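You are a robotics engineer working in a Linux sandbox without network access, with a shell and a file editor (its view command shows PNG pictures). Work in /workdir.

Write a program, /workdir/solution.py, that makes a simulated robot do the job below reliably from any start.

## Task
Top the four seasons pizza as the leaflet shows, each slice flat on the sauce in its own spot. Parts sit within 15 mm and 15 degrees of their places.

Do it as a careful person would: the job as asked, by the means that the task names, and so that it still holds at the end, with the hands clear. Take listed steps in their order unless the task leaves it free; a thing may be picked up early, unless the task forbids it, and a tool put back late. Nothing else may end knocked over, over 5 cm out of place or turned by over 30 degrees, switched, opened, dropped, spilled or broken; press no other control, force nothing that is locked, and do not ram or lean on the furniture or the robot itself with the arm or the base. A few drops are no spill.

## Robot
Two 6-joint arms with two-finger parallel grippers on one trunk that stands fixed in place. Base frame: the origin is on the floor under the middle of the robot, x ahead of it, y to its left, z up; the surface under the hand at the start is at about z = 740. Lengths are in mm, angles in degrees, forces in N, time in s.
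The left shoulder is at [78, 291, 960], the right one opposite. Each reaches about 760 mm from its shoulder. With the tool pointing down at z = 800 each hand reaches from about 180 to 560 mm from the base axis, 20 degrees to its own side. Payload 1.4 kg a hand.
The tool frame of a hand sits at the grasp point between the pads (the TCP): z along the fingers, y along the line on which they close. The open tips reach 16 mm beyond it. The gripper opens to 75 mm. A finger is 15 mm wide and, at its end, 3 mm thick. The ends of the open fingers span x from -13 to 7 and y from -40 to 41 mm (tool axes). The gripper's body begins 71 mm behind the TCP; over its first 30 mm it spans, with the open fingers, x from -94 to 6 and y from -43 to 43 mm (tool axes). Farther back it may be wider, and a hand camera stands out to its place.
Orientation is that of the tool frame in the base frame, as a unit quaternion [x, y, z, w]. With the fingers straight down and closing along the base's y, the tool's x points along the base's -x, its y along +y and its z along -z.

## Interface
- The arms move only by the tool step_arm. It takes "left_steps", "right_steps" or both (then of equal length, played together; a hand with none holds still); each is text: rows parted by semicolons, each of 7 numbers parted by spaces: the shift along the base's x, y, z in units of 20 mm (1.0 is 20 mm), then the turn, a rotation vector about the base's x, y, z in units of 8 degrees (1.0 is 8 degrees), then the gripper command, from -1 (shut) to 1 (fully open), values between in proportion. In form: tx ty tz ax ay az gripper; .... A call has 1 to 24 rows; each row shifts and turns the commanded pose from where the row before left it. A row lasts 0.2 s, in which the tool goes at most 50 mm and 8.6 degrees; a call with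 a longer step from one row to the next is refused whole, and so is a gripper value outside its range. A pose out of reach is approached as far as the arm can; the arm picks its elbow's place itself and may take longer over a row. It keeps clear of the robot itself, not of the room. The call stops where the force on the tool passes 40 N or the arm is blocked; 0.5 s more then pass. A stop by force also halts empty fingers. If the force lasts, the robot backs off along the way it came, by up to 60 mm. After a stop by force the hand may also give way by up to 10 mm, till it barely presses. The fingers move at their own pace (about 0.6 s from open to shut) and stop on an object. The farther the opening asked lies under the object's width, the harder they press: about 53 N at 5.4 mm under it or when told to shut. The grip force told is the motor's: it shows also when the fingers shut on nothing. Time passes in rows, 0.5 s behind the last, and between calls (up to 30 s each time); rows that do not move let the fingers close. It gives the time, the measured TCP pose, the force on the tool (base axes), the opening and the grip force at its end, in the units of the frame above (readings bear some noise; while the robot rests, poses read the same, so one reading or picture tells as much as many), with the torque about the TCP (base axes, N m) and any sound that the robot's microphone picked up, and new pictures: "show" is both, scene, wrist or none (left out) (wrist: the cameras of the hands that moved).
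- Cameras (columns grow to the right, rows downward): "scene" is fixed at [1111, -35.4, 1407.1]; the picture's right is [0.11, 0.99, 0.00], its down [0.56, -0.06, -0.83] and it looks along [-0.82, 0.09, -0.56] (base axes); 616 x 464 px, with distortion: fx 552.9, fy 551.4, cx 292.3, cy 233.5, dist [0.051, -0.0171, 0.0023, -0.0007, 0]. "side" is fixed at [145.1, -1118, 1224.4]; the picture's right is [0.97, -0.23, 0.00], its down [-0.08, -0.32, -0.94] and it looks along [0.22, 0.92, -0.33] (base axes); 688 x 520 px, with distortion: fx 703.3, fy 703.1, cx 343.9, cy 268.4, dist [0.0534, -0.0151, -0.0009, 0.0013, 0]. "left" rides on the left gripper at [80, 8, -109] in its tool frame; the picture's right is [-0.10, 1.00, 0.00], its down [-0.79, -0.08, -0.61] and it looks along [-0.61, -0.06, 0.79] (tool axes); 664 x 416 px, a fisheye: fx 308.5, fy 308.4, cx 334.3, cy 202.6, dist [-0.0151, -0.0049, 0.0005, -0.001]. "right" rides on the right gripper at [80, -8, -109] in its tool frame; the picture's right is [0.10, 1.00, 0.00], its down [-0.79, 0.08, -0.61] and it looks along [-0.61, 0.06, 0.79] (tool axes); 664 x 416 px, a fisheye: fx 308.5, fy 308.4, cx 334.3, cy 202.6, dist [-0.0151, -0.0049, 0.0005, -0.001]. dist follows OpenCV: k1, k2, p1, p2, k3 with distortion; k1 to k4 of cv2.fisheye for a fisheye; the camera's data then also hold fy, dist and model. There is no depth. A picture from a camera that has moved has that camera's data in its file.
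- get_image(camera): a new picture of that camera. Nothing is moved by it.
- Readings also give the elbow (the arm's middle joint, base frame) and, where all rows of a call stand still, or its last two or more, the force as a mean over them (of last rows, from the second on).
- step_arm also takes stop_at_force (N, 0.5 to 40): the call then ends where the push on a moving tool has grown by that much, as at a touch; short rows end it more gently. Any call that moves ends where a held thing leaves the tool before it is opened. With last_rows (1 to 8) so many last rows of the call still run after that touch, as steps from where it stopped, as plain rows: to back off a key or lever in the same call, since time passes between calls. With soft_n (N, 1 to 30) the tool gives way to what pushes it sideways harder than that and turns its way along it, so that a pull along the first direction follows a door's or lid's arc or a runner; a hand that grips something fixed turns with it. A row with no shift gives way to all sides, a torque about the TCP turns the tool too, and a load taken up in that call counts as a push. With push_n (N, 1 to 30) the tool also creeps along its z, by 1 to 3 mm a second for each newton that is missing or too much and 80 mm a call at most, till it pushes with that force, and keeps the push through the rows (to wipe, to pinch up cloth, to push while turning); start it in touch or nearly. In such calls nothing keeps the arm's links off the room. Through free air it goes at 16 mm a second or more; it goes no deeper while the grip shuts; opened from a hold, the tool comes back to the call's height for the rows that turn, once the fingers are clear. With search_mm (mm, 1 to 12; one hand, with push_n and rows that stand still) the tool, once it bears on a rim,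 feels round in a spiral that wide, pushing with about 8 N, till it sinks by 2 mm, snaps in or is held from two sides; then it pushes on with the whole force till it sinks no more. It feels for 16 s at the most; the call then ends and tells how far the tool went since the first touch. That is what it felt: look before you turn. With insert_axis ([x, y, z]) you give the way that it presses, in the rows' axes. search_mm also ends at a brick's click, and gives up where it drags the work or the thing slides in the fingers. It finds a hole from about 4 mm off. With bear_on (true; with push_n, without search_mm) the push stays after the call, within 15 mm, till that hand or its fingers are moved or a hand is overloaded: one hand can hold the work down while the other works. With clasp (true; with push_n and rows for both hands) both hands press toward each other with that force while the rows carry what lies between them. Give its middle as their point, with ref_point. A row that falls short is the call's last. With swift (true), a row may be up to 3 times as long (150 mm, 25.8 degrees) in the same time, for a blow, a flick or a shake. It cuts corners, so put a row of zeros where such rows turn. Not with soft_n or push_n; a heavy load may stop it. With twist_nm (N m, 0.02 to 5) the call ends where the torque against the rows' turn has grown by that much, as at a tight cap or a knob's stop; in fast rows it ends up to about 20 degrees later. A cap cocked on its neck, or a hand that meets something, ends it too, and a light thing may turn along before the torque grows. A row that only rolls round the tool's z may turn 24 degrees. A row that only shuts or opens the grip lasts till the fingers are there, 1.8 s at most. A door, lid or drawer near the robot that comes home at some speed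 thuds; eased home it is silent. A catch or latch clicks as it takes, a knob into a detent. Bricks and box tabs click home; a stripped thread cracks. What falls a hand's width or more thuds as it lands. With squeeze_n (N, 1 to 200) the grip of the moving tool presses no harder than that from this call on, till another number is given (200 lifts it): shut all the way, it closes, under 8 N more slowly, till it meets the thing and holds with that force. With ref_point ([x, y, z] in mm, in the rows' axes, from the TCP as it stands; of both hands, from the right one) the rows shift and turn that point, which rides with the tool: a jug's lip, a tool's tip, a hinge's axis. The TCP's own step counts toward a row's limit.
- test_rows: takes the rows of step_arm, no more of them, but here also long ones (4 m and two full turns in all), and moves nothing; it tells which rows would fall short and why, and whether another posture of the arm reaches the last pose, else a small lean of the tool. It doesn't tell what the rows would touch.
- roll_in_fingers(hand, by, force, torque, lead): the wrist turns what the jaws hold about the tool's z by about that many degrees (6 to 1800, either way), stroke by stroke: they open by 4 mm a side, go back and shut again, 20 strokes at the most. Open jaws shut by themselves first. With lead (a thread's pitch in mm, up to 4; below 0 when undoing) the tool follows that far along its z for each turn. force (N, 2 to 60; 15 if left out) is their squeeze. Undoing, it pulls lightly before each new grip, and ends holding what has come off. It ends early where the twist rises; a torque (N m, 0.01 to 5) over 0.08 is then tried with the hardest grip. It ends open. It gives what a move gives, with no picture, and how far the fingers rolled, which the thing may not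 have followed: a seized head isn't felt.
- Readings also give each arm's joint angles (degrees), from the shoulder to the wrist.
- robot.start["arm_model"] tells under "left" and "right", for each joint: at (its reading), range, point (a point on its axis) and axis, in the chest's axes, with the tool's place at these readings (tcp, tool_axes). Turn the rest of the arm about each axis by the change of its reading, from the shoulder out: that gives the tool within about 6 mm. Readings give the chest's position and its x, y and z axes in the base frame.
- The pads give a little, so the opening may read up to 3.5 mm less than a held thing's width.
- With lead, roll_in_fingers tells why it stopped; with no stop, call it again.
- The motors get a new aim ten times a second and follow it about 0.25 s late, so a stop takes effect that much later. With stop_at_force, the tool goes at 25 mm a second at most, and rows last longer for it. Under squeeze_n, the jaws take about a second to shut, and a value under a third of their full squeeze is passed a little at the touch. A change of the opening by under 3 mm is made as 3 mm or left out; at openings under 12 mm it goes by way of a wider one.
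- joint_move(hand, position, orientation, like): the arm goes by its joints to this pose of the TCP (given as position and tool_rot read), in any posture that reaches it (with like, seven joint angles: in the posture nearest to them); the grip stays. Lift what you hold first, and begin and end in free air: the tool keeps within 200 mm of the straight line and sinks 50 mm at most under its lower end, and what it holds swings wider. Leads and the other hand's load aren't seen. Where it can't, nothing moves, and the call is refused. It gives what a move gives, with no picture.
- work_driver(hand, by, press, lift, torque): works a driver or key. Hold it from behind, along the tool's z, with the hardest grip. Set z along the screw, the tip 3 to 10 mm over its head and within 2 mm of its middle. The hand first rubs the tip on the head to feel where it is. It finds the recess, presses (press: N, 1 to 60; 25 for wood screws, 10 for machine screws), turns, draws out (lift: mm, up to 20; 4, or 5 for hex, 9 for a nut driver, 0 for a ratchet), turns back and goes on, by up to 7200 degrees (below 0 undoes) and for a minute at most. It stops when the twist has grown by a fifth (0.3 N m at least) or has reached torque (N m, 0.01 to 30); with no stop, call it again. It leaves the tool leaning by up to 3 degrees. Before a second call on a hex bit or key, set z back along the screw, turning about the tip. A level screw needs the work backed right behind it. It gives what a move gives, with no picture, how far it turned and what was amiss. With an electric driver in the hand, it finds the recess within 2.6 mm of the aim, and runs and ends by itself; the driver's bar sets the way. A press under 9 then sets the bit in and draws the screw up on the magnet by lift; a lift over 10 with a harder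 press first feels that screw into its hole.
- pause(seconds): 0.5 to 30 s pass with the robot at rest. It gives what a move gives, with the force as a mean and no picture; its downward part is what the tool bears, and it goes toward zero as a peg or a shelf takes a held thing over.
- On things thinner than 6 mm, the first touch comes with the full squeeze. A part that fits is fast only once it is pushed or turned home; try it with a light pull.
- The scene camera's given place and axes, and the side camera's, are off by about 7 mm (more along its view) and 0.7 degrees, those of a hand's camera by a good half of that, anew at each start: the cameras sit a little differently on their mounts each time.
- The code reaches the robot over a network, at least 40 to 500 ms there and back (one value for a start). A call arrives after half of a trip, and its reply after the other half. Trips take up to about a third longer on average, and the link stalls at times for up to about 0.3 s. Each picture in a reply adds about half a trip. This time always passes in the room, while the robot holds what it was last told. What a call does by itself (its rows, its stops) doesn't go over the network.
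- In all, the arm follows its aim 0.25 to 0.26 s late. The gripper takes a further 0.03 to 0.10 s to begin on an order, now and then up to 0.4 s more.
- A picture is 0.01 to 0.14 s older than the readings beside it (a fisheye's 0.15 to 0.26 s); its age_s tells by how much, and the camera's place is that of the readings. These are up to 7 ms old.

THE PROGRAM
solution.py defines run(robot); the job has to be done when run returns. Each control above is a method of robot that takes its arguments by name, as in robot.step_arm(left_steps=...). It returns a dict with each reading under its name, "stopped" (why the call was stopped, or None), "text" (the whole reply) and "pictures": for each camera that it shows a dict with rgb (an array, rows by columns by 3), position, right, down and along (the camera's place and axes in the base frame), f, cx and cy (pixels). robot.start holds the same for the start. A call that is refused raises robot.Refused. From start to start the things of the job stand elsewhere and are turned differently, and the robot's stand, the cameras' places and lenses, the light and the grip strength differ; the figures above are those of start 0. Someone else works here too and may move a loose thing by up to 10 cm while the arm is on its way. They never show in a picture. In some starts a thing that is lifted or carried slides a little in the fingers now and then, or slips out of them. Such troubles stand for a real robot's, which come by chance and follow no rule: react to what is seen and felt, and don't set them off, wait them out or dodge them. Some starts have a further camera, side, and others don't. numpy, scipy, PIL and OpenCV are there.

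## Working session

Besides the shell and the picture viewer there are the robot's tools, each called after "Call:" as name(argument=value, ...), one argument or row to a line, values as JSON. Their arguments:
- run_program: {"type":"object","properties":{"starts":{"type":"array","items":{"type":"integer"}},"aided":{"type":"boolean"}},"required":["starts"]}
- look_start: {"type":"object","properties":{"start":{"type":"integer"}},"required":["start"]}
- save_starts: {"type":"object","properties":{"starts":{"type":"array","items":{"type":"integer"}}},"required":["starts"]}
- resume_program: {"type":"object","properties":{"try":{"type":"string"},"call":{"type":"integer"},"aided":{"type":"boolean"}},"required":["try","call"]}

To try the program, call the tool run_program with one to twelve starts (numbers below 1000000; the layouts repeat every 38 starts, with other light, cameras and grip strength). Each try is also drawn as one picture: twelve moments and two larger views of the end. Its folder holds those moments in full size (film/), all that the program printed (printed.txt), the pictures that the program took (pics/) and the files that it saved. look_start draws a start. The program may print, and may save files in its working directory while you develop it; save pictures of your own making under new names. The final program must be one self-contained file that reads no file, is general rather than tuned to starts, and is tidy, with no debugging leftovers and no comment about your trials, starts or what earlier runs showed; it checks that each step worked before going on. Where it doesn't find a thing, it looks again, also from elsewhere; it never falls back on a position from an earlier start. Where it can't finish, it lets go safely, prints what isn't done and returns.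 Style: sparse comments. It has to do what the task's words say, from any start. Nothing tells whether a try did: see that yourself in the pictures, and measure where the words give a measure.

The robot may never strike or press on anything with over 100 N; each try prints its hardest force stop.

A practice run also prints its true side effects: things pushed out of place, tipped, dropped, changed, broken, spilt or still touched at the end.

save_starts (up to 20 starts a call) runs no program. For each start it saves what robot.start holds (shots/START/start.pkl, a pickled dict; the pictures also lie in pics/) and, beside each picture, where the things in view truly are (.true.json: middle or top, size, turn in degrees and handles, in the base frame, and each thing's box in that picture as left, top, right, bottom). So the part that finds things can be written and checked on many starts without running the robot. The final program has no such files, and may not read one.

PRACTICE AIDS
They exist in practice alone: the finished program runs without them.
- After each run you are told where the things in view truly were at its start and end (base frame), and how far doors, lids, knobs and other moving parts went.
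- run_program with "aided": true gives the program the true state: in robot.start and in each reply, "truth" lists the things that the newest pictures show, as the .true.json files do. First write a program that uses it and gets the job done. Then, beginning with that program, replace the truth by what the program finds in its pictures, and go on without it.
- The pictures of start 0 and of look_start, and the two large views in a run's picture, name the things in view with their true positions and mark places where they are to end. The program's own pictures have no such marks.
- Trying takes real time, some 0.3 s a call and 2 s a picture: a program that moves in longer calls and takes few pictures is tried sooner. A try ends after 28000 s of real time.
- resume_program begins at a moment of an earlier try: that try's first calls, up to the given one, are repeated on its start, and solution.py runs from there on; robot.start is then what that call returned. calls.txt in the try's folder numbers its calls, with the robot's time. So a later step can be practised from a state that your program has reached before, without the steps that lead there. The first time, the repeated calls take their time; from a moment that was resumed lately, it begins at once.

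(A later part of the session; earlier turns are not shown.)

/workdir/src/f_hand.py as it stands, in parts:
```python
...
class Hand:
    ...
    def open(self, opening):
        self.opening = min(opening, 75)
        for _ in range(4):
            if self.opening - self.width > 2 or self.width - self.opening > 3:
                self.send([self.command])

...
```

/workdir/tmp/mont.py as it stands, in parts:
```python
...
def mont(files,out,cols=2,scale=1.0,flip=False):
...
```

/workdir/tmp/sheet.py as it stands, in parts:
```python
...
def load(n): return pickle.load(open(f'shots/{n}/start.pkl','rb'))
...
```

```bash
cd /workdir && cut -c1-220 runs/013_start0/trace.txt | head -230
```

```text
1 2s move ([300,-420,900,0,0]) -> True [0.7,-0.1,0.3] +1
2 4s move ([280.0,260.0,870.0,0.0,0.0]) -> True [0.8,-0.7,1.9] +1
3 4s look () -> None L bas(-2,-3,0,-2) tom(12,3,2) tom(14,-1,-1) mus(8,-7,-0,-3) mus(9,-4,0,-4) mus(8,-1,0,-2) +1
4 8s move ([420.0,300.0,860.0,0.0,8.0]) -> True [0.6,1.1,-0.2] +1
5 8s look () -> None L bas(6,-2,0,-1) tom(9,-3,-0) mus(8,-4,-0,-1) mus(9,-3,0,-1) tom(10,-3,-2) boa +1
6 12s move ([300,420,900,0,0]) -> True [-1.3,0.7,0.1] +1
7 13s move ([280.0,-260.0,870.0,0.0,0.0]) -> True [0.5,0.6,1.9] +1
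8 13s look () -> None R bas(7,-5,0,-1) cou(1,-2,0) cou(1,-4,-0) cou(1,-5,-0) oli(2,-5,-0) oli(3,-2,0) oli(3,-4,-0) oli(3,-3,0) +1
9 16s move ([420.0,-300.0,860.0,0.0,8.0]) -> True [-0.1,0.3,-1.1] +1
10 16s look () -> None R bas(7,-6,-0,-1) boa cou(3,-5,-0) cou(3,-6,0) oli(4,-5,-0) oli(4,-5,0) +1
11 16s forget_base () -> None  +0
11 19s move ([336.5,-7.0,865.0,46.6,10.0]) -> True [-0.7,-1.1,0.5] +1
12 19s look () -> None R boa(8,-6,0) bas(9,-6,0,-1) +1
11 19s find_base ([374.3,33.0]) -> True  +2
13 19s seat () -> [440.9,44.6]  +0
13 23s move ([300,-420,900,0,0]) -> True [-1.4,-1.6,-1.0] +1
14 25s move ([376.0,147.7,792.0,360.0,14.0] [376.0,147.7,784.2,360.0,14.0]) -> True [1.2,-4.6,0.8] +1
15 25s look () -> None L mus(10,-6,-0,-1) mus(11,-6,0,-1) mus(10,-5,0,-1) tom(11,-6,0) boa(8,-6,0) oli(4,-5,0) bas(8,-6,0,-1) +1
16 27s move ([375.0,148.3,762.1,360.0,14.0]) -> True [0.1,-1.0,-1.3] +1
16 27s shift ([375.0,148.3,762.1,360.0,14.0] 2) -> 1.6  +1
17 30s shut () -> 17.0  +1
18 34s move ([424.1,153.6,762.1,345.8,14.0] [473.1,146.9,762.1,331.7,14.0] [519.1,128.7,762.1,317.5,14.0]) -> True [11.8,-0.7,-1.1] +1
20 37s move ([519.1,128.7,792.0,-42.5,14.0]) -> True [-3.1,2.7,0.1] +1
13 37s stroke (L [[376.0,147.7,762.2,360.0,14.0],[425.1,153.0,762.2,345.8,14.0],[474.1,146.3,762.2,331.7,14.0],[520.1,128.2,762.2,317.5,14.0]]) -> [441.4,44.0]  +8
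21 37s forget_base () -> None  +0
21 39s move ([395.7,74.6,865.0,-33.9,10.0]) -> True [-1.5,0.5,1.4] +1
22 39s look () -> None L mus(10,-6,0,-1) boa(7,-6,-0) oli(4,-4,0) oli(5,-5,0) oli(5,-4,0) bas(7,-6,0,-0) +1
21 39s find_base ([441.4,44.0]) -> True  +2
23 39s seat () -> [442.0,45.0]  +0
23 42s move ([412.3,155.4,792.0,370.0,14.0] [412.3,155.4,784.7,370.0,14.0]) -> True [1.9,1.4,1.5] +1
24 42s look () -> None L tom(11,-5,0) mus(10,-6,0,-1) mus(11,-6,0,-1) tom(11,-5,0) boa(7,-6,-0) bas(7,-6,0,-1) +1
25 44s move ([412.3,155.2,762.7,370.0,14.0]) -> True [-0.3,0.9,-1.1] +1
25 44s shift ([412.3,155.2,762.7,370.0,14.0] 2) -> 1.5  +1
26 47s shut () -> 16.6  +1
27 49s move ([423.4,157.5,762.7,366.7,14.0] [434.6,159.2,762.7,363.3,14.0] [445.9,160.2,762.7,360.0,14.0]) -> True [6.4,1.1,-0.7] +1
29 52s move ([445.9,160.2,792.0,-0.0,14.0]) -> True [-4.4,0.8,-1.1] +1
23 52s stroke (L [[412.3,155.4,762.7,370.0,14.0],[423.4,157.7,762.7,366.7,14.0],[434.7,159.4,762.7,363.3,14.0],[446.0,160.4,762.7,360.0,14.0]]) -> [445.9,45.2]  +7
30 52s forget_base () -> None  +0
30 54s move ([400.1,75.5,865.0,-33.5,10.0]) -> True [-1.5,-0.9,2.6] +1
31 54s look () -> None L mus(10,-6,-0,-1) boa(8,-6,-0) oli(4,-4,0) oli(5,-6,0) oli(5,-4,0) bas(7,-6,0,-1) +1
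30 54s find_base ([445.9,45.2]) -> True  +2
32 54s seat () -> [442.6,45.0]  +0
13 54s seat_base () -> True  +19
32 57s move ([300,420,900,0,0]) -> True [-0.7,0.9,-1.5] +1
33 59s move ([420.0,-300.0,860.0,-0.0,8.0]) -> True [-0.4,1.3,0.2] +1
34 59s look () -> None R boa cou(4,-5,-0) cou(4,-6,0) oli(5,-5,-0) oli(5,-5,0) bas(7,-7,0,-1) +1
35 61s move ([520.0,-330.0,850.0,-1.9,20.0]) -> True [0.5,-0.8,0.3] +1
36 61s look () -> None R cou(5,-6,-0) moz(6,-5,-0) +1
37 61s plan_transfer (mozz[518, -213, 757] spot[0, 0] (R L)) -> (R 14 g10)  +0
37 64s move ([518.3,-213.4,792.0,10.1,14.0] [518.3,-213.4,777.0,10.1,14.0]) -> True [0.5,4.0,-1.4] +1
38 64s look () -> None R boa cou(4,-6,0) bas(7,-7,0,-1) moz(5,-6,0) +1
39 64s plan_transfer (mozz[517, -214, 757] spot[0, 0] (R)) -> (R 14 g-50)  +0
39 67s move ([518.3,-213.4,792.0,10.1,14.0] [517.4,-213.5,792.0,-49.5,14.0] [517.4,-213.5,777.0,-49.5,14.0]) -> True [0.7,-0.4,1.5] +1
40 67s look () -> None R cou(4,-5,-0) oli(5,-5,0) oli(5,-5,0) moz(5,-5,0) +1
41 67s plan_transfer (mozz[517, -213, 757] spot[0, 0] (R)) -> (R 14 g-50)  +0
41 69s move ([517.3,-213.4,761.5,-49.2,14.0]) -> True [1.3,-0.3,0.7] +1
41 69s shift ([517.3,-213.4,761.5,-49.2,14.0] 2) -> 1.5  +1
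42 70s move ([517.3,-213.4,747.0,-49.2,14.0]) -> True [0.0,-1.3,-0.4] +1
42 70s shift ([517.3,-213.4,747.0,-49.2,14.0]) -> 1.4  +1
43 72s shut () -> 43.7  +1
44 74s move ([517.3,-213.4,792.0,-49.2,14.0]) -> True [-1.0,-0.3,0.2] +1
37 74s pick (mozz[518, -213, 757] spot[0, 0]) -> R  +8
45 74s landing (R spot[0, 0]) -> [440.0,42.1,762.8,40.8,14.0]  +0
45 78s move ([440.0,42.1,792.0,40.8,14.0] [440.0,42.1,778.8,40.8,14.0]) -> True [-2.3,2.6,-0.2] +1
46 78s look () -> None R mus(11,-6,0,-1) mus(10,-6,0,-1) bas(7,-7,0,-1) Hmoz(9,-6,-2) +1
47 78s landing (R spot[0, 0]) -> [439.2,41.4,765.3,40.8,14.0]  +0
47 79s move ([439.2,41.4,781.3,40.8,14.0]) -> True [0.8,0.2,2.4] +1
48 80s move ([439.2,41.4,781.3,40.8,14.0]) -> True [0.3,0.1,0.0] +1
47 80s shift ([439.2,41.4,781.3,40.8,14.0] 1.2) -> 0.3  +2
49 82s move ([439.2,41.4,765.3,40.8,14.0]) -> True [-0.1,-0.2,-1.5] +1
49 82s shift ([439.2,41.4,765.3,40.8,14.0]) -> 1.5  +1
51 84s move ([439.2,41.4,792.0,40.8,14.0]) -> True [-1.2,-0.8,-0.5] +1
52 84s look () -> None R tom(11,-4,0) mus(11,-5,0,-1) mus(10,-5,0,-2) bas(7,-6,0,-1) moz(8,-5,0) +1
45 84s place (R) -> True  +8
53 84s plan_transfer (toma[482, 375, 755] spot[34, 34] (L R)) -> (L 14 g60)  +0
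53 88s move ([300,-420,900,0,0]) -> True [-0.5,-0.8,0.1] +1
54 91s move ([481.7,375.4,792.0,46.7,14.0] [481.7,375.4,777.0,46.7,14.0]) -> True [2.1,-2.5,0.1] +1
55 91s look () -> None L tom(11,-5,1) mus(10,-5,0,-1) tom(10,-5,0) +1
56 91s plan_transfer (toma[481, 375, 755] spot[34, 34] (L)) -> (L 14 g60)  +0
56 92s move ([481.5,375.2,759.5,46.8,14.0]) -> True [0.4,0.7,1.2] +1
56 92s shift ([481.5,375.2,759.5,46.8,14.0] 2) -> 1.4  +1
57 93s move ([481.5,375.2,747.0,46.8,14.0]) -> True [0.2,-0.0,-0.5] +1
57 93s shift ([481.5,375.2,747.0,46.8,14.0]) -> 0.5  +1
58 95s shut () -> 37.0  +1
59 97s move ([481.5,375.2,792.0,46.8,14.0]) -> True [-1.6,-0.1,-0.7] +1
53 97s pick (toma[482, 375, 755] spot[34, 34]) -> L  +7
60 97s landing (L spot[34, 34]) -> [473.2,78.3,763.5,6.8,14.0]  +0
60 100s move ([473.2,78.3,792.0,6.8,14.0] [473.2,78.3,779.5,6.8,14.0]) -> True [-0.1,-2.6,0.1] +1
61 100s look () -> None L mus(10,-4,-0,-1) bas(7,-5,-0,-1) moz(8,-5,1) Htom(9,-6,-0) +1
62 100s landing (L spot[34, 34]) -> [471.5,79.2,763.1,6.8,14.0]  +0
62 101s move ([471.5,79.2,779.1,6.8,14.0]) -> True [0.0,-0.1,0.8] +1
62 101s shift ([471.5,79.2,779.1,6.8,14.0] 1.2) -> 0.8  +1
63 103s move ([471.5,79.2,763.1,6.8,14.0]) -> True [1.0,0.4,0.4] +1
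63 103s shift ([471.5,79.2,763.1,6.8,14.0]) -> 1.2  +1
65 106s move ([471.5,79.2,792.0,6.8,14.0]) -> True [-1.6,0.6,0.1] +1
66 106s look () -> None L mus(10,-5,-0,-1) bas(8,-4,-0,-1) moz(8,-6,1) tom(9,-5,-0) +1
60 106s place (L) -> True  +7
67 106s plan_transfer (toma[367, 396, 756] spot[37, 75] (L R)) -> (L 14 g50)  +0
67 109s move ([367.1,395.8,792.0,71.1,14.0] [367.1,395.8,777.0,71.1,14.0]) -> True [1.2,3.0,-0.1] +1
68 109s look () -> None L tom(11,-3,-0) tom(11,-4,1) mus(10,-5,0,-1) mus(11,-4,0,-1) +1
69 109s plan_transfer (toma[367, 396, 756] spot[37, 75] (L)) -> (L 14 g50)  +0
69 111s move ([367.1,395.7,759.7,71.2,14.0]) -> True [1.0,-0.2,0.4] +1
69 111s shift ([367.1,395.7,759.7,71.2,14.0] 2) -> 1.1  +1
70 112s move ([367.1,395.7,747.2,71.2,14.0]) -> True [-0.2,0.2,0.5] +1
70 112s shift ([367.1,395.7,747.2,71.2,14.0]) -> 0.6  +1
71 114s shut () -> 31.4  +1
73 117s move ([367.1,395.7,792.0,71.2,14.0]) -> True [-2.5,-1.1,-2.1] +1
74 117s look () -> None L tom(11,-3,0) mus(9,-4,0,-1) tom(17,10,-21) +1
67 117s pick (toma[367, 396, 756] spot[37, 75]) -> None  +8
75 117s plan_transfer (toma[236, 414, 751] spot[37, 75] (L R)) -> (L 14 g90)  +0
75 120s move ([235.9,413.6,792.0,76.3,14.0] [235.9,413.6,777.0,76.3,14.0]) -> True [1.2,1.4,0.2] +1
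76 120s look () -> None L tom(10,-3,-0) mus(9,-4,0,-1) tom(18,-1,-5) +1
77 120s plan_transfer (toma[235, 414, 751] spot[37, 75] (L)) -> (L 14 g90)  +0
77 121s move ([235.5,413.8,754.9,76.4,14.0]) -> True [0.6,0.4,0.4] +1
77 121s shift ([235.5,413.8,754.9,76.4,14.0] 2) -> 0.9  +1
78 122s move ([235.5,413.8,742.4,76.4,14.0]) -> True [1.3,0.7,-0.3] +1
78 122s shift ([235.5,413.8,742.4,76.4,14.0]) -> 1.5  +1
79 124s shut () -> 37.7  +1
80 127s move ([235.5,413.8,792.0,76.4,14.0]) -> True [-3.2,-1.3,-1.6] +1
75 127s pick (toma[236, 414, 751] spot[37, 75]) -> L  +6
81 127s landing (L spot[37, 75]) -> [473.1,122.3,763.2,-93.6,14.0]  +0
81 134s move ([473.1,122.3,792.0,-93.6,14.0] [473.1,122.3,779.2,-93.6,14.0]) -> True [-0.1,-0.3,3.5] +2
83 134s look () -> None L boa(9,-5,-0) bas(8,-4,-0,-1) tom(8,-5,1) Htom(8,-4,1) +1
84 134s landing (L spot[37, 75]) -> [473.0,122.9,762.6,-93.6,14.0]  +0
84 135s move ([473.0,122.9,778.6,-93.6,14.0]) -> True [0.4,0.2,2.7] +1
85 136s move ([473.0,122.9,778.6,-93.6,14.0]) -> True [0.2,-0.2,1.4] +1
86 136s move ([473.0,122.9,778.6,-93.6,14.0]) -> True [1.0,-0.6,0.6] +1
87 137s move ([473.0,122.9,778.6,-93.6,14.0]) -> True [1.1,-0.1,0.2] +1
84 137s shift ([473.0,122.9,778.6,-93.6,14.0] 1.2) -> 1.1  +4
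88 139s move ([473.0,122.9,762.6,-93.6,14.0]) -> True [0.4,-0.5,-0.7] +1
88 139s shift ([473.0,122.9,762.6,-93.6,14.0]) -> 1.0  +1
90 141s move ([473.0,122.9,792.0,-93.6,14.0]) -> True [-1.6,0.9,-1.0] +1
91 141s look () -> None L boa(9,-4,-0) bas(8,-4,-0,-1) moz(8,-5,1) tom(9,-4,1) tom(9,-6,-1) +1
81 141s place (L) -> True  +11
92 141s plan_transfer (toma[376, 400, 750] spot[75, 37] (L R)) -> (L 14 g70)  +0
92 149s move ([376.4,400.0,792.0,99.9,14.0] [376.4,400.0,777.0,99.9,14.0]) -> True [1.2,3.0,1.7] +2
94 149s look () -> None L tom(10,5,-10) +1
95 149s plan_transfer (toma[368, 405, 745] spot[75, 37] (L)) -> (L 14 g80)  +0
95 151s move ([367.6,405.4,748.9,100.0,14.0]) -> True [0.2,0.2,0.6] +1
95 151s shift ([367.6,405.4,748.9,100.0,14.0] 2) -> 0.7  +1
96 152s move ([367.6,405.4,736.4,100.0,14.0]) -> True [-0.1,-0.2,-10.6] +1
96 152s shift ([367.6,405.4,736.4,100.0,14.0]) -> 10.6  +1
97 154s move ([367.6,405.4,792.0,100.0,14.0]) -> True [-2.3,-0.5,1.1] +1
98 154s look () -> None L tom(10,5,-11) +1
92 154s pick (toma[376, 400, 750] spot[75, 37]) -> None  +7
99 154s plan_transfer (toma[368, 405, 744] spot[75, 37] (L R)) -> (L 14 g20)  +0
99 158s move ([367.6,404.9,792.0,39.9,14.0] [367.6,404.9,777.0,39.9,14.0]) -> True [1.5,-0.5,2.0] +1
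100 158s look () -> None L mus(10,-3,0,-1) mus(9,-3,0,-1) tom(15,-0,-7) +1
101 158s plan_transfer (toma[373, 400, 748] spot[75, 37] (L)) -> (L 14 g70)  +0
101 161s move ([367.6,404.9,792.0,39.9,14.0] [373.4,399.7,792.0,100.4,14.0] [373.4,399.7,777.0,100.4,14.0]) -> True [0.6,1.4,0.9] +1
102 161s look () -> None L tom(10,5,-10) +1
103 161s plan_transfer (toma[368, 405, 745] spot[75, 37] (L)) -> (L 14 g20)  +0
103 165s move ([373.4,399.7,792.0,100.4,14.0] [367.8,405.3,792.0,39.5,14.0] [367.8,405.3,777.0,39.5,14.0]) -> True [-0.4,0.4,0.3] +1
104 165s look () -> None L mus(9,-3,0,-1) mus(9,-3,1,-1) tom(16,-1,-6) +1
105 165s plan_transfer (toma[374, 399, 749] spot[75, 37] (L)) -> (L 14 g70)  +0
105 168s move ([373.5,399.1,752.9,99.8,14.0]) -> True [-2.1,0.9,0.2] +1
106 169s move ([373.5,399.1,752.9,99.8,14.0]) -> True [-0.3,0.2,-0.4] +1
105 169s shift ([373.5,399.1,752.9,99.8,14.0] 2) -> 0.5  +2
107 170s move ([373.5,399.1,740.4,99.8,14.0]) -> True [-1.5,-1.1,-7.0] +1
107 170s shift ([373.5,399.1,740.4,99.8,14.0]) -> 7.3  +1
108 172s move ([373.5,399.1,792.0,99.8,14.0]) -> True [0.0,-0.6,0.5] +1
109 172s look () -> None L tom(9,5,-10) +1
99 172s pick (toma[368, 405, 744] spot[75, 37]) -> None  +11
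110 172s plan_transfer (toma[367, 405, 745] spot[75, 37] (L R)) -> (L 14 g20)  +0
110 175s move ([367.5,404.7,792.0,39.7,14.0] [367.5,404.7,777.0,39.7,14.0]) -> True [2.0,1.6,3.2] +1
111 175s look () -> None L mus(9,-3,1,-1) mus(9,-3,1,-1) tom(17,-0,-7) +1
112 175s plan_transfer (toma[375, 400, 748] spot[75, 37] (L)) -> (L 14 g-80)  +0
112 180s move ([367.5,404.7,792.0,39.7,14.0] [374.8,399.8,792.0,-50.3,14.0] [374.8,399.8,777.0,-50.3,14.0]) -> True [2.3,-0.7,-0.8] +1
113 180s look () -> None L mus(10,-3,1,-1) mus(10,-3,1,-1) tom(12,-7,-4) +1
114 180s plan_transfer (toma[370, 393, 751] spot[75, 37] (L)) -> (L 14 g20)  +0
114 184s move ([374.8,399.8,792.0,-50.3,14.0] [370.1,393.3,792.0,41.6,14.0] [370.1,393.3,777.0,41.6,14.0]) -> True [0.3,1.5,1.6] +1
115 184s look () -> None L mus(10,-3,1,-1) mus(9,-3,1,-1) tom(18,2,-10) +1
116 184s plan_transfer (toma[376, 402, 745] spot[75, 37] (L)) -> (L 14 g40)  +0
116 187s move ([376.1,402.4,749.1,69.8,14.0]) -> True [-2.2,0.5,-0.6] +1
117 187s move ([376.1,402.4,749.1,69.8,14.0]) -> True [-1.7,-0.0,-0.5] +1
116 187s shift ([376.1,402.4,749.1,69.8,14.0] 2) -> 1.7  +2
118 189s move ([376.1,402.4,736.6,69.8,14.0]) -> True [0.4,-0.1,-11.1] +1
118 189s shift ([376.1,402.4,736.6,69.8,14.0]) -> 11.1  +1
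119 191s move ([376.1,402.4,792.0,69.8,14.0]) -> True [-0.4,-1.0,-0.2] +1
120 191s look () -> None L mus(9,-3,1,-1) tom(15,10,-19) +1
110 191s pick (toma[367, 405, 745] spot[75, 37]) -> None  +11
121 191s plan_transfer (toma[373, 410, 736] spot[75, 37] (L R)) -> (L 14 g20)  +0
121 193s move ([373.4,410.0,792.0,44.7,14.0] [373.4,410.0,777.0,44.7,14.0]) -> True [1.7,-0.1,2.1] +1
122 193s look () -> None L mus(9,-3,1,-1) mus(9,-3,1,-1) tom(16,1,-8) +1
123 193s plan_transfer (toma[374, 401, 747] spot[75, 37] (L)) -> (L 14 g70)  +0
123 197s move ([373.4,410.0,792.0,44.7,14.0] [374.2,400.8,792.0,99.5,14.0] [374.2,400.8,777.0,99.5,14.0]) -> True [1.1,-0.9,0.7] +1
124 197s look () -> None L tom(9,7,-10) +1
125 197s plan_transfer (toma[367, 407, 745] spot[75, 37] (L)) -> (L 14 g20)  +0
125 200s move ([374.2,400.8,792.0,99.5,14.0] [366.6,406.9,792.0,39.5,14.0] [366.6,406.9,777.0,39.5,14.0]) -> True [1.0,0.6,1.1] +1
126 200s look () -> None L mus(9,-3,1,-1) mus(9,-3,1,-1) tom(16,-1,-5) +1
127 200s plan_transfer (toma[374, 399, 750] spot[75, 37] (L)) -> (L 14 g-80)  +0
127 204s move ([373.8,399.4,753.5,-50.0,14.0]) -> True [-0.7,-1.9,-2.3] +1
128 205s move ([373.8,399.4,753.5,-50.0,14.0]) -> True [-0.6,-2.1,-1.9] +1
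129 206s move ([373.8,399.4,753.5,-50.0,14.0]) -> True [-0.6,-1.8,-1.8] +1
130 207s move ([373.8,399.4,753.5,-50.0,14.0]) -> True [-0.6,-1.7,-1.8] +1
127 207s shift ([373.8,399.4,753.5,-50.0,14.0] 2) -> 2.5  +4
131 208s move ([373.8,399.4,741.0,-50.0,14.0]) -> True [-1.1,-2.0,-13.8] +1
131 208s shift ([373.8,399.4,741.0,-50.0,14.0]) -> 14.0  +1
132 210s move ([373.8,399.4,792.0,-50.0,14.0]) -> True [0.4,2.3,4.0] +1
133 210s look () -> None L mus(8,-4,1,-1) mus(8,-3,1,-1) tom(12,-6,-3) +1
121 210s pick (toma[373, 410, 736] spot[75, 37]) -> None  +13
134 210s plan_transfer (toma[372, 395, 752] spot[75, 37] (L R)) -> (L 14 g20)  +0
134 214s move ([371.8,395.1,792.0,42.6,14.0] [371.8,395.1,777.0,42.6,14.0]) -> True [1.4,4.1,4.7] +1
135 214s look () -> None L mus(8,-4,1,-1) mus(9,-3,1,-1) tom(18,3,-9) +1
136 214s plan_transfer (toma[378, 404, 746] spot[75, 37] (L)) -> (L 14 g10)  +0
136 216s move ([377.6,404.3,750.0,40.6,14.0]) -> True [1.4,3.4,-2.7] +1
137 217s move ([377.6,404.3,750.0,40.6,14.0]) -> True [1.7,3.1,-2.8] +1
138 218s move ([377.6,404.3,750.0,40.6,14.0]) -> True [1.5,2.4,-2.8] +1
139 218s move ([377.6,404.3,750.0,40.6,14.0]) -> True [1.7,2.5,-2.3] +1
136 218s shift ([377.6,404.3,750.0,40.6,14.0] 2) -> 3.8  +4
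140 220s move ([377.6,404.3,737.5,40.6,14.0]) -> True [1.8,2.5,-14.3] +1
140 220s shift ([377.6,404.3,737.5,40.6,14.0]) -> 14.6  +1
141 222s move ([377.6,404.3,792.0,40.6,14.0]) -> True [-4.8,-4.4,7.2] +1
142 222s look () -> None L mus(8,-4,1,-0) mus(9,-3,1,-1) tom(14,-1,-5) +1
134 222s pick (toma[372, 395, 752] spot[75, 37]) -> None  +9
143 222s plan_transfer (toma[374, 401, 750] spot[75, 37] (L R)) -> (L 14 g70)  +0
143 225s move ([374.1,401.4,792.0,100.7,14.0] [374.1,401.4,777.0,100.7,14.0]) -> True [-1.6,-4.2,8.8] +1
144 225s look () -> None L tom(9,7,-9) +1
145 225s plan_transfer (toma[369, 409, 746] spot[75, 37] (L)) -> (L 14 g50)  +0
145 228s move ([374.1,401.4,792.0,100.7,14.0] [368.5,408.8,792.0,70.3,14.0] [368.5,408.8,777.0,70.3,14.0]) -> True [-0.0,-0.5,7.4] +1
146 228s look () -> None L tom(16,8,-15) +1
147 228s plan_transfer (toma[376, 410, 740] spot[75, 37] (L)) -> (L 14 g70)  +0
147 231s move ([368.5,408.8,792.0,70.3,14.0] [376.3,409.9,792.0,96.2,14.0] [376.3,409.9,777.0,96.2,14.0]) -> True [0.0,-1.2,5.6] +1
148 231s look () -> None L tom(10,5,-9) +1
149 231s plan_transfer (toma[370, 407, 746] spot[75, 37] (L)) -> (L 14 g-10)  +0
149 234s move ([369.9,406.7,749.5,9.9,14.0]) -> True [11.7,5.3,-5.1] +1
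149 234s shift ([369.9,406.7,749.5,9.9,14.0] 2) -> 13.8  +1
150 236s move ([369.9,406.7,792.0,9.9,14.0]) -> True [-3.6,-2.9,2.8] +1
151 236s look () -> None L mus(9,-5,1,-0) mus(9,-4,1,-0) mus(9,-4,1,0) bas(8,-4,-0,-1) tom(13,-4,-2) +1
143 236s pick (toma[374, 401, 750] spot[75, 37]) -> None  +9
```

```bash
cd /workdir && cat tmp/lg.py; python3 - <<'E'
import pickle, numpy as np
for run in ('013_start0','013_start3'):
    L=pickle.load(open(f'runs/{run}/log.pkl','rb'))
    print(run)
    for i,(n,kw,r) in enumerate(L):
        if n!='step_arm': continue
        for s in ('left','right'):
            if f'{s}_steps' in kw and kw[f'{s}_steps'].endswith('-1.0000'):
                rows=kw[f'{s}_steps'].split(';')
                still=all(abs(float(x))<1e-3 for row in rows for x in row.split()[:6])
                print(' ',i,s[0],len(rows),'still' if still else '', 't%.1f'%r['time'],'w',r[s+'_width'],'F',r[s+'_finger_force'], r['stopped'] or '', end=' |')
    print()
E
```

```text
import sys,pickle,numpy as np
L=pickle.load(open(f'runs/{sys.argv[1]}/log.pkl','rb'))
for i in range(int(sys.argv[2]),int(sys.argv[3])+1):
    n,kw,r=L[i]
    if n!='step_arm': print(i,n,kw,r.get('time')); continue
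    s='left' if 'left_steps' in kw else 'right'; rows=np.array([[float(x) for x in a.split()] for a in kw[s+'_steps'].split(';')])
    print(i,s[0],'t%.1f'%r['time'],len(rows),(rows[:,:6].sum(0)*[20,20,20,8,8,8]).round(1).tolist(),'g%.0f'%((rows[-1,6]+1)*37.5),r[s+'_position'],'F',r[s+'_contact_force'],'w',r[s+'_width'],r[s+'_finger_force'],'q',np.round(r[s+'_joint angles']).astype(int).tolist(),r['stopped'] or '')
    if len(sys.argv)>4: print(r['text'])
013_start0
  17 l 3 still t30.2 w 17.0 F 5.9  |  18 l 15  t34.0 w 16.3 F 5.3  |  26 l 3 still t47.3 w 16.6 F 6.1  |  27 l 6  t49.2 w 16.3 F 4.8  |  43 r 3 still t72.2 w 43.7 F 3.3  |  44 r 5  t73.8 w 43.7 F 3.2  |  45 r 17  t77.9 w 43.7 F 3.0  |  47 r 2  t79.2 w 43.7 F 3.1  |  48 r 1  t80.1 w 43.7 F 3.2  |  49 r 4  t81.6 w 43.7 F 4.0  |  58 l 3 still t95.1 w 37.0 F 3.0  |  59 l 5  t96.8 w 37.0 F 3.0  |  60 l 13  t100.1 w 37.0 F 3.3  |  62 l 1  t101.3 w 37.0 F 3.5  |  63 l 4  t102.7 w 37.0 F 3.4  |  71 l 3 still t114.3 w 31.4 F 7.3  |  79 l 3 still t124.5 w 37.7 F 3.0  |  80 l 5  t126.7 w 32.9 F 4.4  |  81 l 24  t132.2 w 32.9 F 4.7  |  82 l 3  t133.5 w 32.9 F 4.3  |  84 l 1  t134.6 w 32.9 F 4.4  |  85 l 1  t135.5 w 32.9 F 4.5  |  86 l 1  t136.4 w 32.9 F 4.3  |  87 l 1  t137.2 w 32.9 F 5.0  |  88 l 4  t138.7 w 33.3 F 5.1  |  231 l 3 still t360.8 w 30.0 F 5.9  |
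013_start3
  18 l 3 still t36.0 w 15.7 F 5.8  |  19 l 18  t40.0 w 13.4 F 5.3 stopped in row 13 (left hand): the held thing left the tool; the commanded pose is now the measured one |  27 l 3 still t54.7 w 16.3 F 6.9  |  28 l 15  t58.4 w 15.0 F 5.1  |  37 l 3 still t75.0 w 15.4 F 7.3  |  38 l 15  t78.8 w 14.1 F 6.0  |  47 l 3 still t95.0 w 17.0 F 5.0  |  48 l 15  t98.7 w 15.4 F 2.8  |  57 l 3 still t113.6 w 17.0 F 6.9  |  58 l 9  t116.2 w 16.6 F 5.3  |  70 r 3 still t134.8 w 42.6 F 5.8  |  71 r 5  t136.6 w 42.6 F 6.1  |  72 r 14  t140.1 w 42.6 F 5.8  |  74 r 3  t142.4 w 42.6 F 5.9  |  85 l 3 still t161.9 w 37.1 F 5.2  |  86 l 5  t163.6 w 37.1 F 4.4  |  87 l 14  t167.1 w 37.1 F 4.0  |  89 l 1  t169.0 w 37.1 F 4.1  |  90 l 1  t169.9 w 37.1 F 4.1  |  91 l 1  t170.8 w 37.1 F 4.0  |  92 l 4  t172.3 w 37.1 F 4.5  |  102 l 3 still t188.2 w 37.1 F 3.4  |  103 l 5  t189.9 w 37.1 F 4.1  |  104 l 18  t194.2 w 37.1 F 4.1  |  106 l 2  t195.7 w 37.1 F 4.3  |  107 l 1  t196.6 w 37.1 F 4.0  |  108 l 1  t197.6 w 37.1 F 3.8  |  109 l 1  t198.4 w 37.1 F 3.8  |  110 l 4  t200.0 w 37.1 F 3.8  |  111 l 1  t200.9 w 37.1 F 3.6  |  119 l 3 still t214.2 w 37.8 F 2.5  |  120 l 6  t216.1 w 37.8 F 2.9  |  121 l 15  t219.9 w 37.8 F 2.9  |  123 l 1  t221.2 w 37.8 F 2.2  |  124 l 1  t222.1 w 37.8 F 2.8  |  125 l 4  t223.6 w 37.8 F 2.8  |  136 l 3 still t238.6 w 33.3 F 5.0  |  137 l 5  t240.3 w 33.3 F 4.9  |  138 l 12  t243.4 w 33.3 F 5.1  |  140 l 8  t246.6 w 33.3 F 5.2  |  142 l 3  t248.4 w 33.3 F 5.0  |  151 l 3 still t260.8 w 32.6 F 2.9  |  152 l 5  t262.5 w 32.6 F 2.9  |  153 l 15  t266.2 w 32.6 F 2.8  |  155 l 8  t269.7 w 32.6 F 2.9  |  157 l 2  t271.6 w 32.6 F 2.9  |  158 l 4  t273.1 w 32.6 F 2.8  |  167 l 3 still t284.9 w 32.0 F 5.0  |  168 l 4  t286.4 w 32.0 F 4.3  |  169 l 4  t287.9 w 32.0 F 4.7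  |  171 l 3  t290.3 w 32.0 F 4.7  |  172 l 1  t291.2 w 32.0 F 4.8  |  173 l 1  t292.1 w 32.0 F 5.0  |  174 l 1  t293.0 w 32.0 F 5.1  |  175 l 3  t294.3 w 32.0 F 4.3  |  184 l 3 still t306.8 w 30.4 F 6.5  |  185 l 4  t308.3 w 30.4 F 6.4  |  186 l 3  t309.6 w 30.4 F 6.2  |  188 l 2  t311.8 w 30.4 F 6.3  |  189 l 1  t312.7 w 30.4 F 6.5  |  190 l 4  t314.2 w 30.4 F 6.4  |  199 l 3 still t327.4 w 31.7 F 3.7  |  200 l 4  t328.9 w 31.7 F 4.2  |  201 l 3  t330.2 w 31.7 F 4.7  |  203 l 1  t332.1 w 31.7 F 5.3  |  204 l 1  t333.0 w 31.7 F 4.5  |  205 l 4  t334.6 w 32.0 F 5.1  |  206 l 1  t335.4 w 32.0 F 4.2  |  207 l 1  t336.4 w 32.0 F 5.9  |  208 l 1  t337.3 w 31.7 F 4.5  |  218 l 3 still t350.2 w 31.0 F 4.3  |  219 l 3  t351.6 w 31.0 F 3.6  |  220 l 2  t352.8 w 31.0 F 3.8  |  222 l 3  t355.1 w 31.0 F 4.9  |  232 l 3 still t367.8 w 31.7 F 4.1  |  233 l 4  t369.3 w 31.7 F 3.6  |  234 l 3  t370.6 w 31.7 F 4.6  |  236 l 2  t372.9 w 31.7 F 3.8  |  237 l 1  t373.8 w 31.7 F 4.3  |  238 l 4  t375.3 w 31.7 F 4.0  |  239 l 1  t376.2 w 31.7 F 4.3  |  240 l 1  t377.1 w 31.7 F 4.1  |  241 l 1  t378.0 w 32.0 F 5.0  |  251 l 3 still t391.6 w 31.0 F 4.4  |  252 l 4  t393.1 w 31.0 F 4.4  |  253 l 2  t394.2 w 31.0 F 4.1  |  255 l 1  t396.2 w 31.0 F 4.6  |  256 l 1  t397.3 w 31.0 F 4.5  |  257 l 2  t398.5 w 31.0 F 4.2  |  258 l 1  t399.4 w 31.0 F 5.3  |  259 l 4  t400.9 w 31.0 F 4.5  |  269 l 3 still t413.8 w 31.7 F 4.2  |  270 l 4  t415.3 w 31.7 F 3.5  |  271 l 4  t416.8 w 31.7 F 3.1  |  273 l 3  t419.2 w 31.7 F 4.0  |  282 l 3 still t432.3 w 30.4 F 5.5  |  283 l 4  t433.8 w 30.7 F 6.2  |  284 l 3  t435.1 w 30.7 F 6.9  |  286 l 1  t437.2 w 30.7 F 6.9  |  287 l 4  t438.7 w 30.7 F 6.9  |  288 l 1  t439.6 w 31.0 F 8.2  |  289 l 1  t440.5 w 31.0 F 8.0  |  290 l 1  t441.4 w 30.7 F 6.9  |  302 l 3 still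 t457.4 w 32.3 F 3.8  |  303 l 5  t459.2 w 32.3 F 3.6  |  304 l 14  t462.7 w 32.3 F 2.6  |  306 l 8  t466.0 w 32.3 F 3.1  |  308 l 1  t467.9 w 32.3 F 3.3  |  309 l 1  t468.8 w 32.3 F 3.4  |  310 l 1  t469.7 w 32.3 F 3.1  |  311 l 1  t470.6 w 32.3 F 3.2  |  312 l 4  t472.1 w 32.6 F 4.0  |  323 l 3 still t487.0 w 31.4 F 5.5  |  324 l 2  t488.1 w 31.4 F 4.9  |  325 l 3  t489.4 w 31.4 F 5.0  |  327 l 1  t491.3 w 31.4 F 4.9  |  328 l 1  t492.3 w 31.4 F 5.2  |  329 l 1  t493.3 w 31.4 F 5.8  |  330 l 1  t494.2 w 31.4 F 4.6  |  331 l 4  t495.7 w 31.4 F 7.2  |  359 l 3 still t540.8 w 28.2 F 2.8  |  360 l 4  t542.3 w 28.8 F 5.6  |  361 l 3  t543.7 w 28.8 F 5.1  |  363 l 1  t545.8 w 28.8 F 5.2  |  364 l 4  t547.3 w 28.8 F 4.9  |  377 l 3 still t564.6 w 23.7 F 3.7  |
```

```bash
cd /workdir && grep -n "pick \|place (\|shut\|seat_base\|stroke" runs/013_start3/trace.txt | cut -c1-160
```

```text
22:18 36s shut () -> 15.7  +1
26:13 43s stroke (L [[291.5,35.9,762.7,400.0,14.0],[322.4,93.4,762.7,383.3,14.0],[368.3,140.2,762.7,366.7,14.0],[425.3,173.2,762.7,350.0,14.0]]) -> [384.4,10.2]
36:27 55s shut () -> 16.3  +1
39:24 61s stroke (L [[263.9,-9.7,762.8,280.0,14.0],[265.6,46.9,762.8,263.3,14.0],[283.5,100.6,762.8,246.7,14.0],[316.2,146.9,762.8,230.0,14.0]]) -> [404.3,72.9]
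49:37 75s shut () -> 15.4  +1
52:33 82s stroke (L [[508.0,131.2,762.9,300.0,26.0],[523.3,91.6,762.9,287.5,26.0],[529.6,49.5,762.9,275.0,26.0],[526.6,7.1,762.9,262.5,26.0]]) -> [412.6,22.2]  
62:47 95s shut () -> 17.0  +1
65:43 101s stroke (L [[325.6,-45.3,762.8,310.0,14.0],[298.9,-5.3,762.8,295.8,14.0],[282.8,40.0,762.8,281.7,14.0],[278.3,87.9,762.8,267.5,14.0]]) -> [393.2,82.9]
75:57 114s shut () -> 17.0  +1
78:53 119s stroke (L [[453.2,183.3,763.0,330.0,14.0],[465.0,170.2,763.0,325.0,14.0],[475.7,156.1,763.0,320.0,14.0],[485.0,141.2,763.0,315.0,14.0]]) -> [403.7,59
84:13 121s seat_base () -> True  +50
96:70 135s shut () -> 42.6  +1
98:63 137s pick (mozz[506, -183, 758] spot[0, 0]) -> R  +9
107:72 145s place (R) -> True  +6
120:85 162s shut () -> 37.1  +1
122:78 164s pick (toma[350, 337, 764] spot[34, 34]) -> L  +9
135:87 175s place (L) -> True  +9
147:102 188s shut () -> 37.1  +1
149:96 190s pick (toma[479, 474, 751] spot[37, 75]) -> L  +8
164:104 204s place (L) -> True  +11
173:119 214s shut () -> 37.8  +1
175:115 216s pick (toma[603, 394, 752] spot[75, 37]) -> L  +6
187:121 227s place (L) -> True  +8
199:136 239s shut () -> 33.3  +1
201:129 240s pick (mush[428, 302, 755] spot[32, -34]) -> L  +9
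213:138 251s place (L) -> True  +8
223:151 261s shut () -> 32.6  +1
225:146 262s pick (mush[508, 303, 755] spot[35, -75]) -> L  +7
239:153 276s place (L) -> False  +9
249:167 285s shut () -> 32.0  +1
251:162 286s pick (mush[436, 34, 781] spot[32, -34]) -> L  +7
265:169 297s place (L) -> False  +10
275:184 307s shut () -> 30.4  +1
277:179 308s pick (mush[433, 39, 781] spot[32, -34]) -> L  +7
289:186 318s place (L) -> False  +8
299:199 327s shut () -> 31.7  +1
301:194 329s pick (mush[434, 36, 778] spot[32, -34]) -> L  +7
316:201 340s place (L) -> False  +11
327:218 350s shut () -> 31.0  +1
329:212 352s pick (mush[436, 35, 777] spot[32, -34]) -> L  +8
338:220 358s place (L) -> False  +6
349:232 368s shut () -> 31.7  +1
351:226 369s pick (mush[435, 36, 778] spot[32, -34]) -> L  +8
366:234 381s place (L) -> False  +11
377:251 392s shut () -> 31.0  +1
379:245 393s pick (mush[435, 36, 778] spot[32, -34]) -> L  +8
393:253 404s place (L) -> False  +10
404:269 414s shut () -> 31.7  +1
406:263 415s pick (mush[436, 35, 778] spot[32, -34]) -> L  +8
415:271 422s place (L) -> False  +6
425:282 432s shut () -> 30.4  +1
427:277 434s pick (mush[433, 37, 778] spot[32, -34]) -> L  +7
441:284 445s place (L) -> True  +10
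454:302 457s shut () -> 32.3  +1
456:294 459s pick (mush[349, 302, 755] spot[35, -75]) -> L  +10
473:304 475s place (L) -> False  +12
485:323 487s shut () -> 31.4  +1
487:316 488s pick (mush[439, 29, 790] spot[32, -34]) -> L  +9
501:325 499s place (L) -> True  +10
530:359 541s shut () -> 28.2  +1
532:355 542s pick (mush[438, 31, 784] spot[35, -75]) -> L  +6
543:361 551s place (L) -> False  +7
557:377 565s shut () -> 23.7  +1
560:368 567s pick (mush[441, 27, 780] spot[32, -34]) -> None  +13
568:381 577s pick (mush[439, 22, 774] spot[32, -34]) -> None  +5
```

```bash
cd /workdir && python3 - <<'E'
import pickle, numpy as np
L=pickle.load(open(f'runs/013_start0/log.pkl','rb'))
for i in (68,70,71,72,74,76,79,80,83):
    n,kw,r=L[i]
    print(i,n,r.get('time'),[t for t in r.get('truth',[]) if 'tomato' in t['name']][:3])
print(L[71][2]['text']); print(L[80][2]['text'])
E
python3 tmp/lg.py 013_start0 69 73; python3 tmp/lg.py 013_start0 77 81; cat tmp/mont.py; ls runs/013_start0/pics | head -30
```

```text
68 get_image None [{'name': 'tomato slice', 'centre': [356.0, 400.0, 749.0], 'size': [40.0, 40.0, 11.0], 'yaw': 167.0, 'tilt': 0, 'foot_top_z': [744.0, 755.0]}, {'name': 'tomato slice', 'centre': [462.0, 84.0, 766.0], 'size': [40.0, 40.0, 11.0], 'yaw': 20.0, 'tilt': 0, 'foot_top_z': [760.0, 771.0]}, {'name': 'tomato slice', 'centre': [225.0, 417.0, 745.0], 'size': [40.0, 40.0, 11.0], 'yaw': -84.0, 'tilt': 0, 'foot_top_z': [740.0, 751.0]}]
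70 step_arm 111.7 [{'name': 'tomato slice', 'centre': [356.0, 400.0, 749.0], 'size': [40.0, 40.0, 11.0], 'yaw': 167.0, 'tilt': 0, 'foot_top_z': [744.0, 755.0]}, {'name': 'tomato slice', 'centre': [462.0, 84.0, 766.0], 'size': [40.0, 40.0, 11.0], 'yaw': 20.0, 'tilt': 0, 'foot_top_z': [760.0, 771.0]}, {'name': 'tomato slice', 'centre': [225.0, 417.0, 745.0], 'size': [40.0, 40.0, 11.0], 'yaw': -84.0, 'tilt': 0, 'foot_top_z': [740.0, 751.0]}]
71 step_arm 114.3 [{'name': 'tomato slice', 'centre': [356.0, 400.0, 750.0], 'size': [40.0, 40.0, 11.0], 'yaw': 169.0, 'tilt': 0, 'foot_top_z': [744.0, 755.0]}, {'name': 'tomato slice', 'centre': [462.0, 84.0, 766.0], 'size': [40.0, 40.0, 11.0], 'yaw': 20.0, 'tilt': 0, 'foot_top_z': [760.0, 771.0]}, {'name': 'tomato slice', 'centre': [225.0, 417.0, 745.0], 'size': [40.0, 40.0, 11.0], 'yaw': -84.0, 'tilt': 0, 'foot_top_z': [740.0, 751.0]}]
72 step_arm 115.3 [{'name': 'tomato slice', 'centre': [358.0, 400.0, 749.0], 'size': [40.0, 40.0, 11.0], 'yaw': 169.0, 'tilt': 0, 'foot_top_z': [744.0, 755.0]}, {'name': 'tomato slice', 'centre': [462.0, 84.0, 766.0], 'size': [40.0, 40.0, 11.0], 'yaw': 20.0, 'tilt': 0, 'foot_top_z': [760.0, 771.0]}, {'name': 'tomato slice', 'centre': [225.0, 417.0, 745.0], 'size': [40.0, 40.0, 11.0], 'yaw': -84.0, 'tilt': 0, 'foot_top_z': [740.0, 751.0]}]
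74 get_image None [{'name': 'tomato slice', 'centre': [358.0, 400.0, 749.0], 'size': [40.0, 40.0, 11.0], 'yaw': 169.0, 'tilt': 0, 'foot_top_z': [744.0, 755.0]}, {'name': 'tomato slice', 'centre': [462.0, 84.0, 766.0], 'size': [40.0, 40.0, 11.0], 'yaw': 20.0, 'tilt': 0, 'foot_top_z': [760.0, 771.0]}, {'name': 'tomato slice', 'centre': [225.0, 417.0, 745.0], 'size': [40.0, 40.0, 11.0], 'yaw': -84.0, 'tilt': 0, 'foot_top_z': [740.0, 751.0]}]
76 get_image None [{'name': 'tomato slice', 'centre': [358.0, 400.0, 749.0], 'size': [40.0, 40.0, 11.0], 'yaw': 169.0, 'tilt': 0, 'foot_top_z': [744.0, 755.0]}, {'name': 'tomato slice', 'centre': [462.0, 84.0, 766.0], 'size': [40.0, 40.0, 11.0], 'yaw': 20.0, 'tilt': 0, 'foot_top_z': [760.0, 771.0]}, {'name': 'tomato slice', 'centre': [225.0, 417.0, 745.0], 'size': [40.0, 40.0, 11.0], 'yaw': -84.0, 'tilt': 0, 'foot_top_z': [740.0, 751.0]}]
79 step_arm 124.5 [{'name': 'tomato slice', 'centre': [358.0, 400.0, 749.0], 'size': [40.0, 40.0, 11.0], 'yaw': 169.0, 'tilt': 0, 'foot_top_z': [744.0, 755.0]}, {'name': 'tomato slice', 'centre': [462.0, 84.0, 766.0], 'size': [40.0, 40.0, 11.0], 'yaw': 20.0, 'tilt': 0, 'foot_top_z': [760.0, 771.0]}, {'name': 'tomato slice', 'centre': [225.0, 417.0, 746.0], 'size': [40.0, 40.0, 11.0], 'yaw': -84.0, 'tilt': 0, 'foot_top_z': [740.0, 751.0]}]
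80 step_arm 126.7 [{'name': 'tomato slice', 'centre': [358.0, 400.0, 749.0], 'size': [40.0, 40.0, 11.0], 'yaw': 169.0, 'tilt': 0, 'foot_top_z': [744.0, 755.0]}, {'name': 'tomato slice', 'centre': [462.0, 84.0, 766.0], 'size': [40.0, 40.0, 11.0], 'yaw': 20.0, 'tilt': 0, 'foot_top_z': [760.0, 771.0]}, {'name': 'tomato slice', 'centre': [229.0, 419.0, 796.0], 'size': [40.0, 40.0, 11.0], 'yaw': -84.0, 'tilt': 1, 'foot_top_z': [790.0, 802.0]}]
83 get_image None [{'name': 'tomato slice', 'centre': [358.0, 400.0, 749.0], 'size': [40.0, 40.0, 11.0], 'yaw': 169.0, 'tilt': 0, 'foot_top_z': [744.0, 755.0]}, {'name': 'tomato slice', 'centre': [462.0, 84.0, 766.0], 'size': [40.0, 40.0, 11.0], 'yaw': 20.0, 'tilt': 0, 'foot_top_z': [760.0, 771.0]}, {'name': 'tomato slice', 'centre': [465.0, 127.0, 778.0], 'size': [40.0, 40.0, 11.0], 'yaw': 107.0, 'tilt': 1, 'foot_top_z': [772.0, 784.0]}]
time: 114.3
left_position: [354.2, 394.2, 758.8]
left_tool_rot: [-0.569, 0.815, 0.086, 0.068]
left_contact_force: [0.6, 0.0, 0.8]
left_mean force: [-0.95, -0.38, 1.15]
left_ft_torque: [-0.01, -0.03, 0.0]
left_width: 31.4
left_finger_force: 7.3
left_joint angles: [-17.7, 28.9, 0.0, 122.8, 23.7, 101.7, 51.6]
left_elbow: [200.1, 344.9, 1190.9]
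right_position: [299.6, -411.9, 916.6]
right_tool_rot: [0.041, 0.999, 0.028, -0.013]
right_contact_force: [-0.4, 0.5, 0.7]
right_mean force: [-0.75, 0.42, -0.1]
right_ft_torque: [0.02, -0.03, 0.01]
right_width: 51.4
right_finger_force: 0.1
right_joint angles: [-23.5, 11.4, 0.0, 106.9, 64.1, 87.6, -18.8]
right_elbow: [125.9, -329.0, 1219.1]
left joints allow a turn about the tool's z of: [180.0, -60.0]
chest position: [0.1, 0.2, 960.0]
chest axes: [[1.0, 0.0, 0.0], [0.0, 1.0, 0.0], [0.0, 0.0, 1.0]]
time: 126.7
left_position: [228.5, 409.2, 806.3]
left_tool_rot: [-0.605, 0.789, 0.084, 0.069]
left_contact_force: [-1.6, -2.5, -0.4]
left_ft_torque: [0.02, -0.04, -0.04]
left_width: 32.9
left_finger_force: 4.4
left_joint angles: [-32.7, -0.2, 0.0, 147.1, 25.9, 100.2, 41.7]
left_elbow: [75.9, 310.0, 1224.0]
right_position: [299.6, -411.9, 916.6]
right_tool_rot: [0.041, 0.999, 0.028, -0.013]
right_contact_force: [-0.9, -0.3, -0.6]
right_ft_torque: [-0.02, -0.04, -0.02]
right_width: 51.4
right_finger_force: 0.0
right_joint angles: [-23.5, 11.4, 0.0, 106.9, 64.1, 87.6, -18.8]
right_elbow: [125.9, -329.0, 1219.1]
left joints allow a turn about the tool's z of: [180.0, -40.0]
chest position: [0.1, 0.2, 960.0]
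chest axes: [[1.0, 0.0, 0.0], [0.0, 1.0, 0.0], [0.0, 0.0, 1.0]]
69 l t110.6 3 [0.8, 2.4, -17.2, -0.4, -0.3, 0.7] g49 [353.2, 395.0, 771.3] F [0.2, -0.7, 1.4] w 48.8 0.1 q [-18, 27, 0, 122, 27, 102, 52] 
70 l t111.7 2 [0.2, -0.4, -12.3, -0.1, -0.0, -0.2] g49 [354.2, 394.6, 758.6] F [-1.2, -1.1, 2.7] w 48.8 0.0 q [-18, 29, 0, 123, 24, 102, 52] 
71 l t114.3 3 [0.0, 0.0, 0.0, 0.0, 0.0, 0.0] g0 [354.2, 394.2, 758.8] F [0.6, 0.0, 0.8] w 31.4 7.3 q [-18, 29, 0, 123, 24, 102, 52] 
72 l t115.3 1 [0.0, 0.0, 0.0, 0.0, 0.0, 0.0] g49 [352.0, 394.4, 759.1] F [-0.6, 0.6, 1.7] w 49.2 0.0 q [-18, 29, 0, 123, 24, 102, 52] 
73 l t117.0 5 [7.2, 0.7, 52.2, 0.6, -1.2, -0.1] g49 [357.7, 395.4, 806.6] F [-0.7, -0.3, -1.7] w 49.2 0.0 q [-18, 22, 0, 119, 34, 102, 52] 
77 l t121.4 4 [-0.3, 1.2, -21.9, -0.4, -0.1, 0.4] g49 [223.1, 407.6, 767.2] F [3.0, -0.2, 0.1] w 49.2 0.2 q [-33, 9, 0, 151, 14, 100, 41] 
78 l t122.5 2 [-0.1, 0.1, -12.3, 0.1, 0.0, -0.2] g49 [222.2, 407.3, 755.4] F [0.4, -0.2, 5.2] w 49.2 0.0 q [-33, 12, 0, 152, 10, 100, 41] 
79 l t124.5 3 [0.0, 0.0, 0.0, 0.0, 0.0, 0.0] g0 [223.5, 407.5, 755.1] F [0.5, -0.6, 3.9] w 37.7 3.0 q [-33, 12, 0, 152, 10, 100, 41] 
80 l t126.7 5 [8.0, 3.3, 54.4, 0.8, -1.2, -0.0] g0 [228.5, 409.2, 806.3] F [-1.6, -2.5, -0.4] w 32.9 4.4 q [-33, 0, 0, 147, 26, 100, 42] 
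81 l t132.2 24 [233.7, -274.7, -5.7, -7.0, -0.4, -167.6] g0 [463.0, 137.0, 801.3] F [-4.9, 2.1, 0.5] w 32.9 4.7 q [22, 46, 0, 80, 52, 77, -69] 
import sys,cv2,numpy as np
def mont(files,out,cols=2,scale=1.0,flip=False):
    ims=[]
    for f in files:
        im=cv2.imread(f) if isinstance(f,str) else f
        if flip: im=im[::-1,::-1]
        im=cv2.resize(im,None,fx=scale,fy=scale,interpolation=cv2.INTER_CUBIC if scale>1 else cv2.INTER_AREA)
        if isinstance(f,str): cv2.putText(im,f.split('/')[-1][:-4],(3,14),0,0.5,(0,255,255),1)
        ims.append(im)
    H=max(i.shape[0] for i in ims);W=max(i.shape[1] for i in ims)
    ims=[np.pad(i,((0,H-i.shape[0]),(0,W-i.shape[1]),(0,0))) for i in ims]
    while len(ims)%cols: ims.append(ims[0]*0)
    cv2.imwrite(out,np.vstack([np.hstack(ims[i:i+cols]) for i in range(0,len(ims),cols)]))
if __name__=='__main__':
    mont(sys.argv[4:],sys.argv[1],int(sys.argv[2]),float(sys.argv[3]))
000_left.json
000_left.png
000_right.json
000_right.png
000_scene.json
000_scene.png
000_side.json
000_side.png
003_left.json
003_left.png
006_left.json
006_left.png
010_right.json
010_right.png
012_right.json
012_right.png
015_right.json
015_right.png
019_left.json
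019_left.png
028_left.json
028_left.png
030_left.json
030_left.png
039_left.json
039_left.png
043_right.json
043_right.png
045_right.json
045_right.png
```

```bash
cd /workdir && python3 - <<'E'
import pickle, numpy as np, cv2, sys
sys.path.insert(0,'tmp')
from mont import mont
L=pickle.load(open(f'runs/013_start0/log.pkl','rb'))
ims=[]
for i in (68,74,76,83,61,91):
    p=list(L[i][2]['pictures'].values())[0]
    im=p['rgb'][60:300,200:460,::-1].copy(); cv2.putText(im,str(i),(3,14),0,0.5,(0,255,255),1); ims.append(im)
mont(ims,'tmp/a.png',3,1.7)
E
```

```text
(no output)
```

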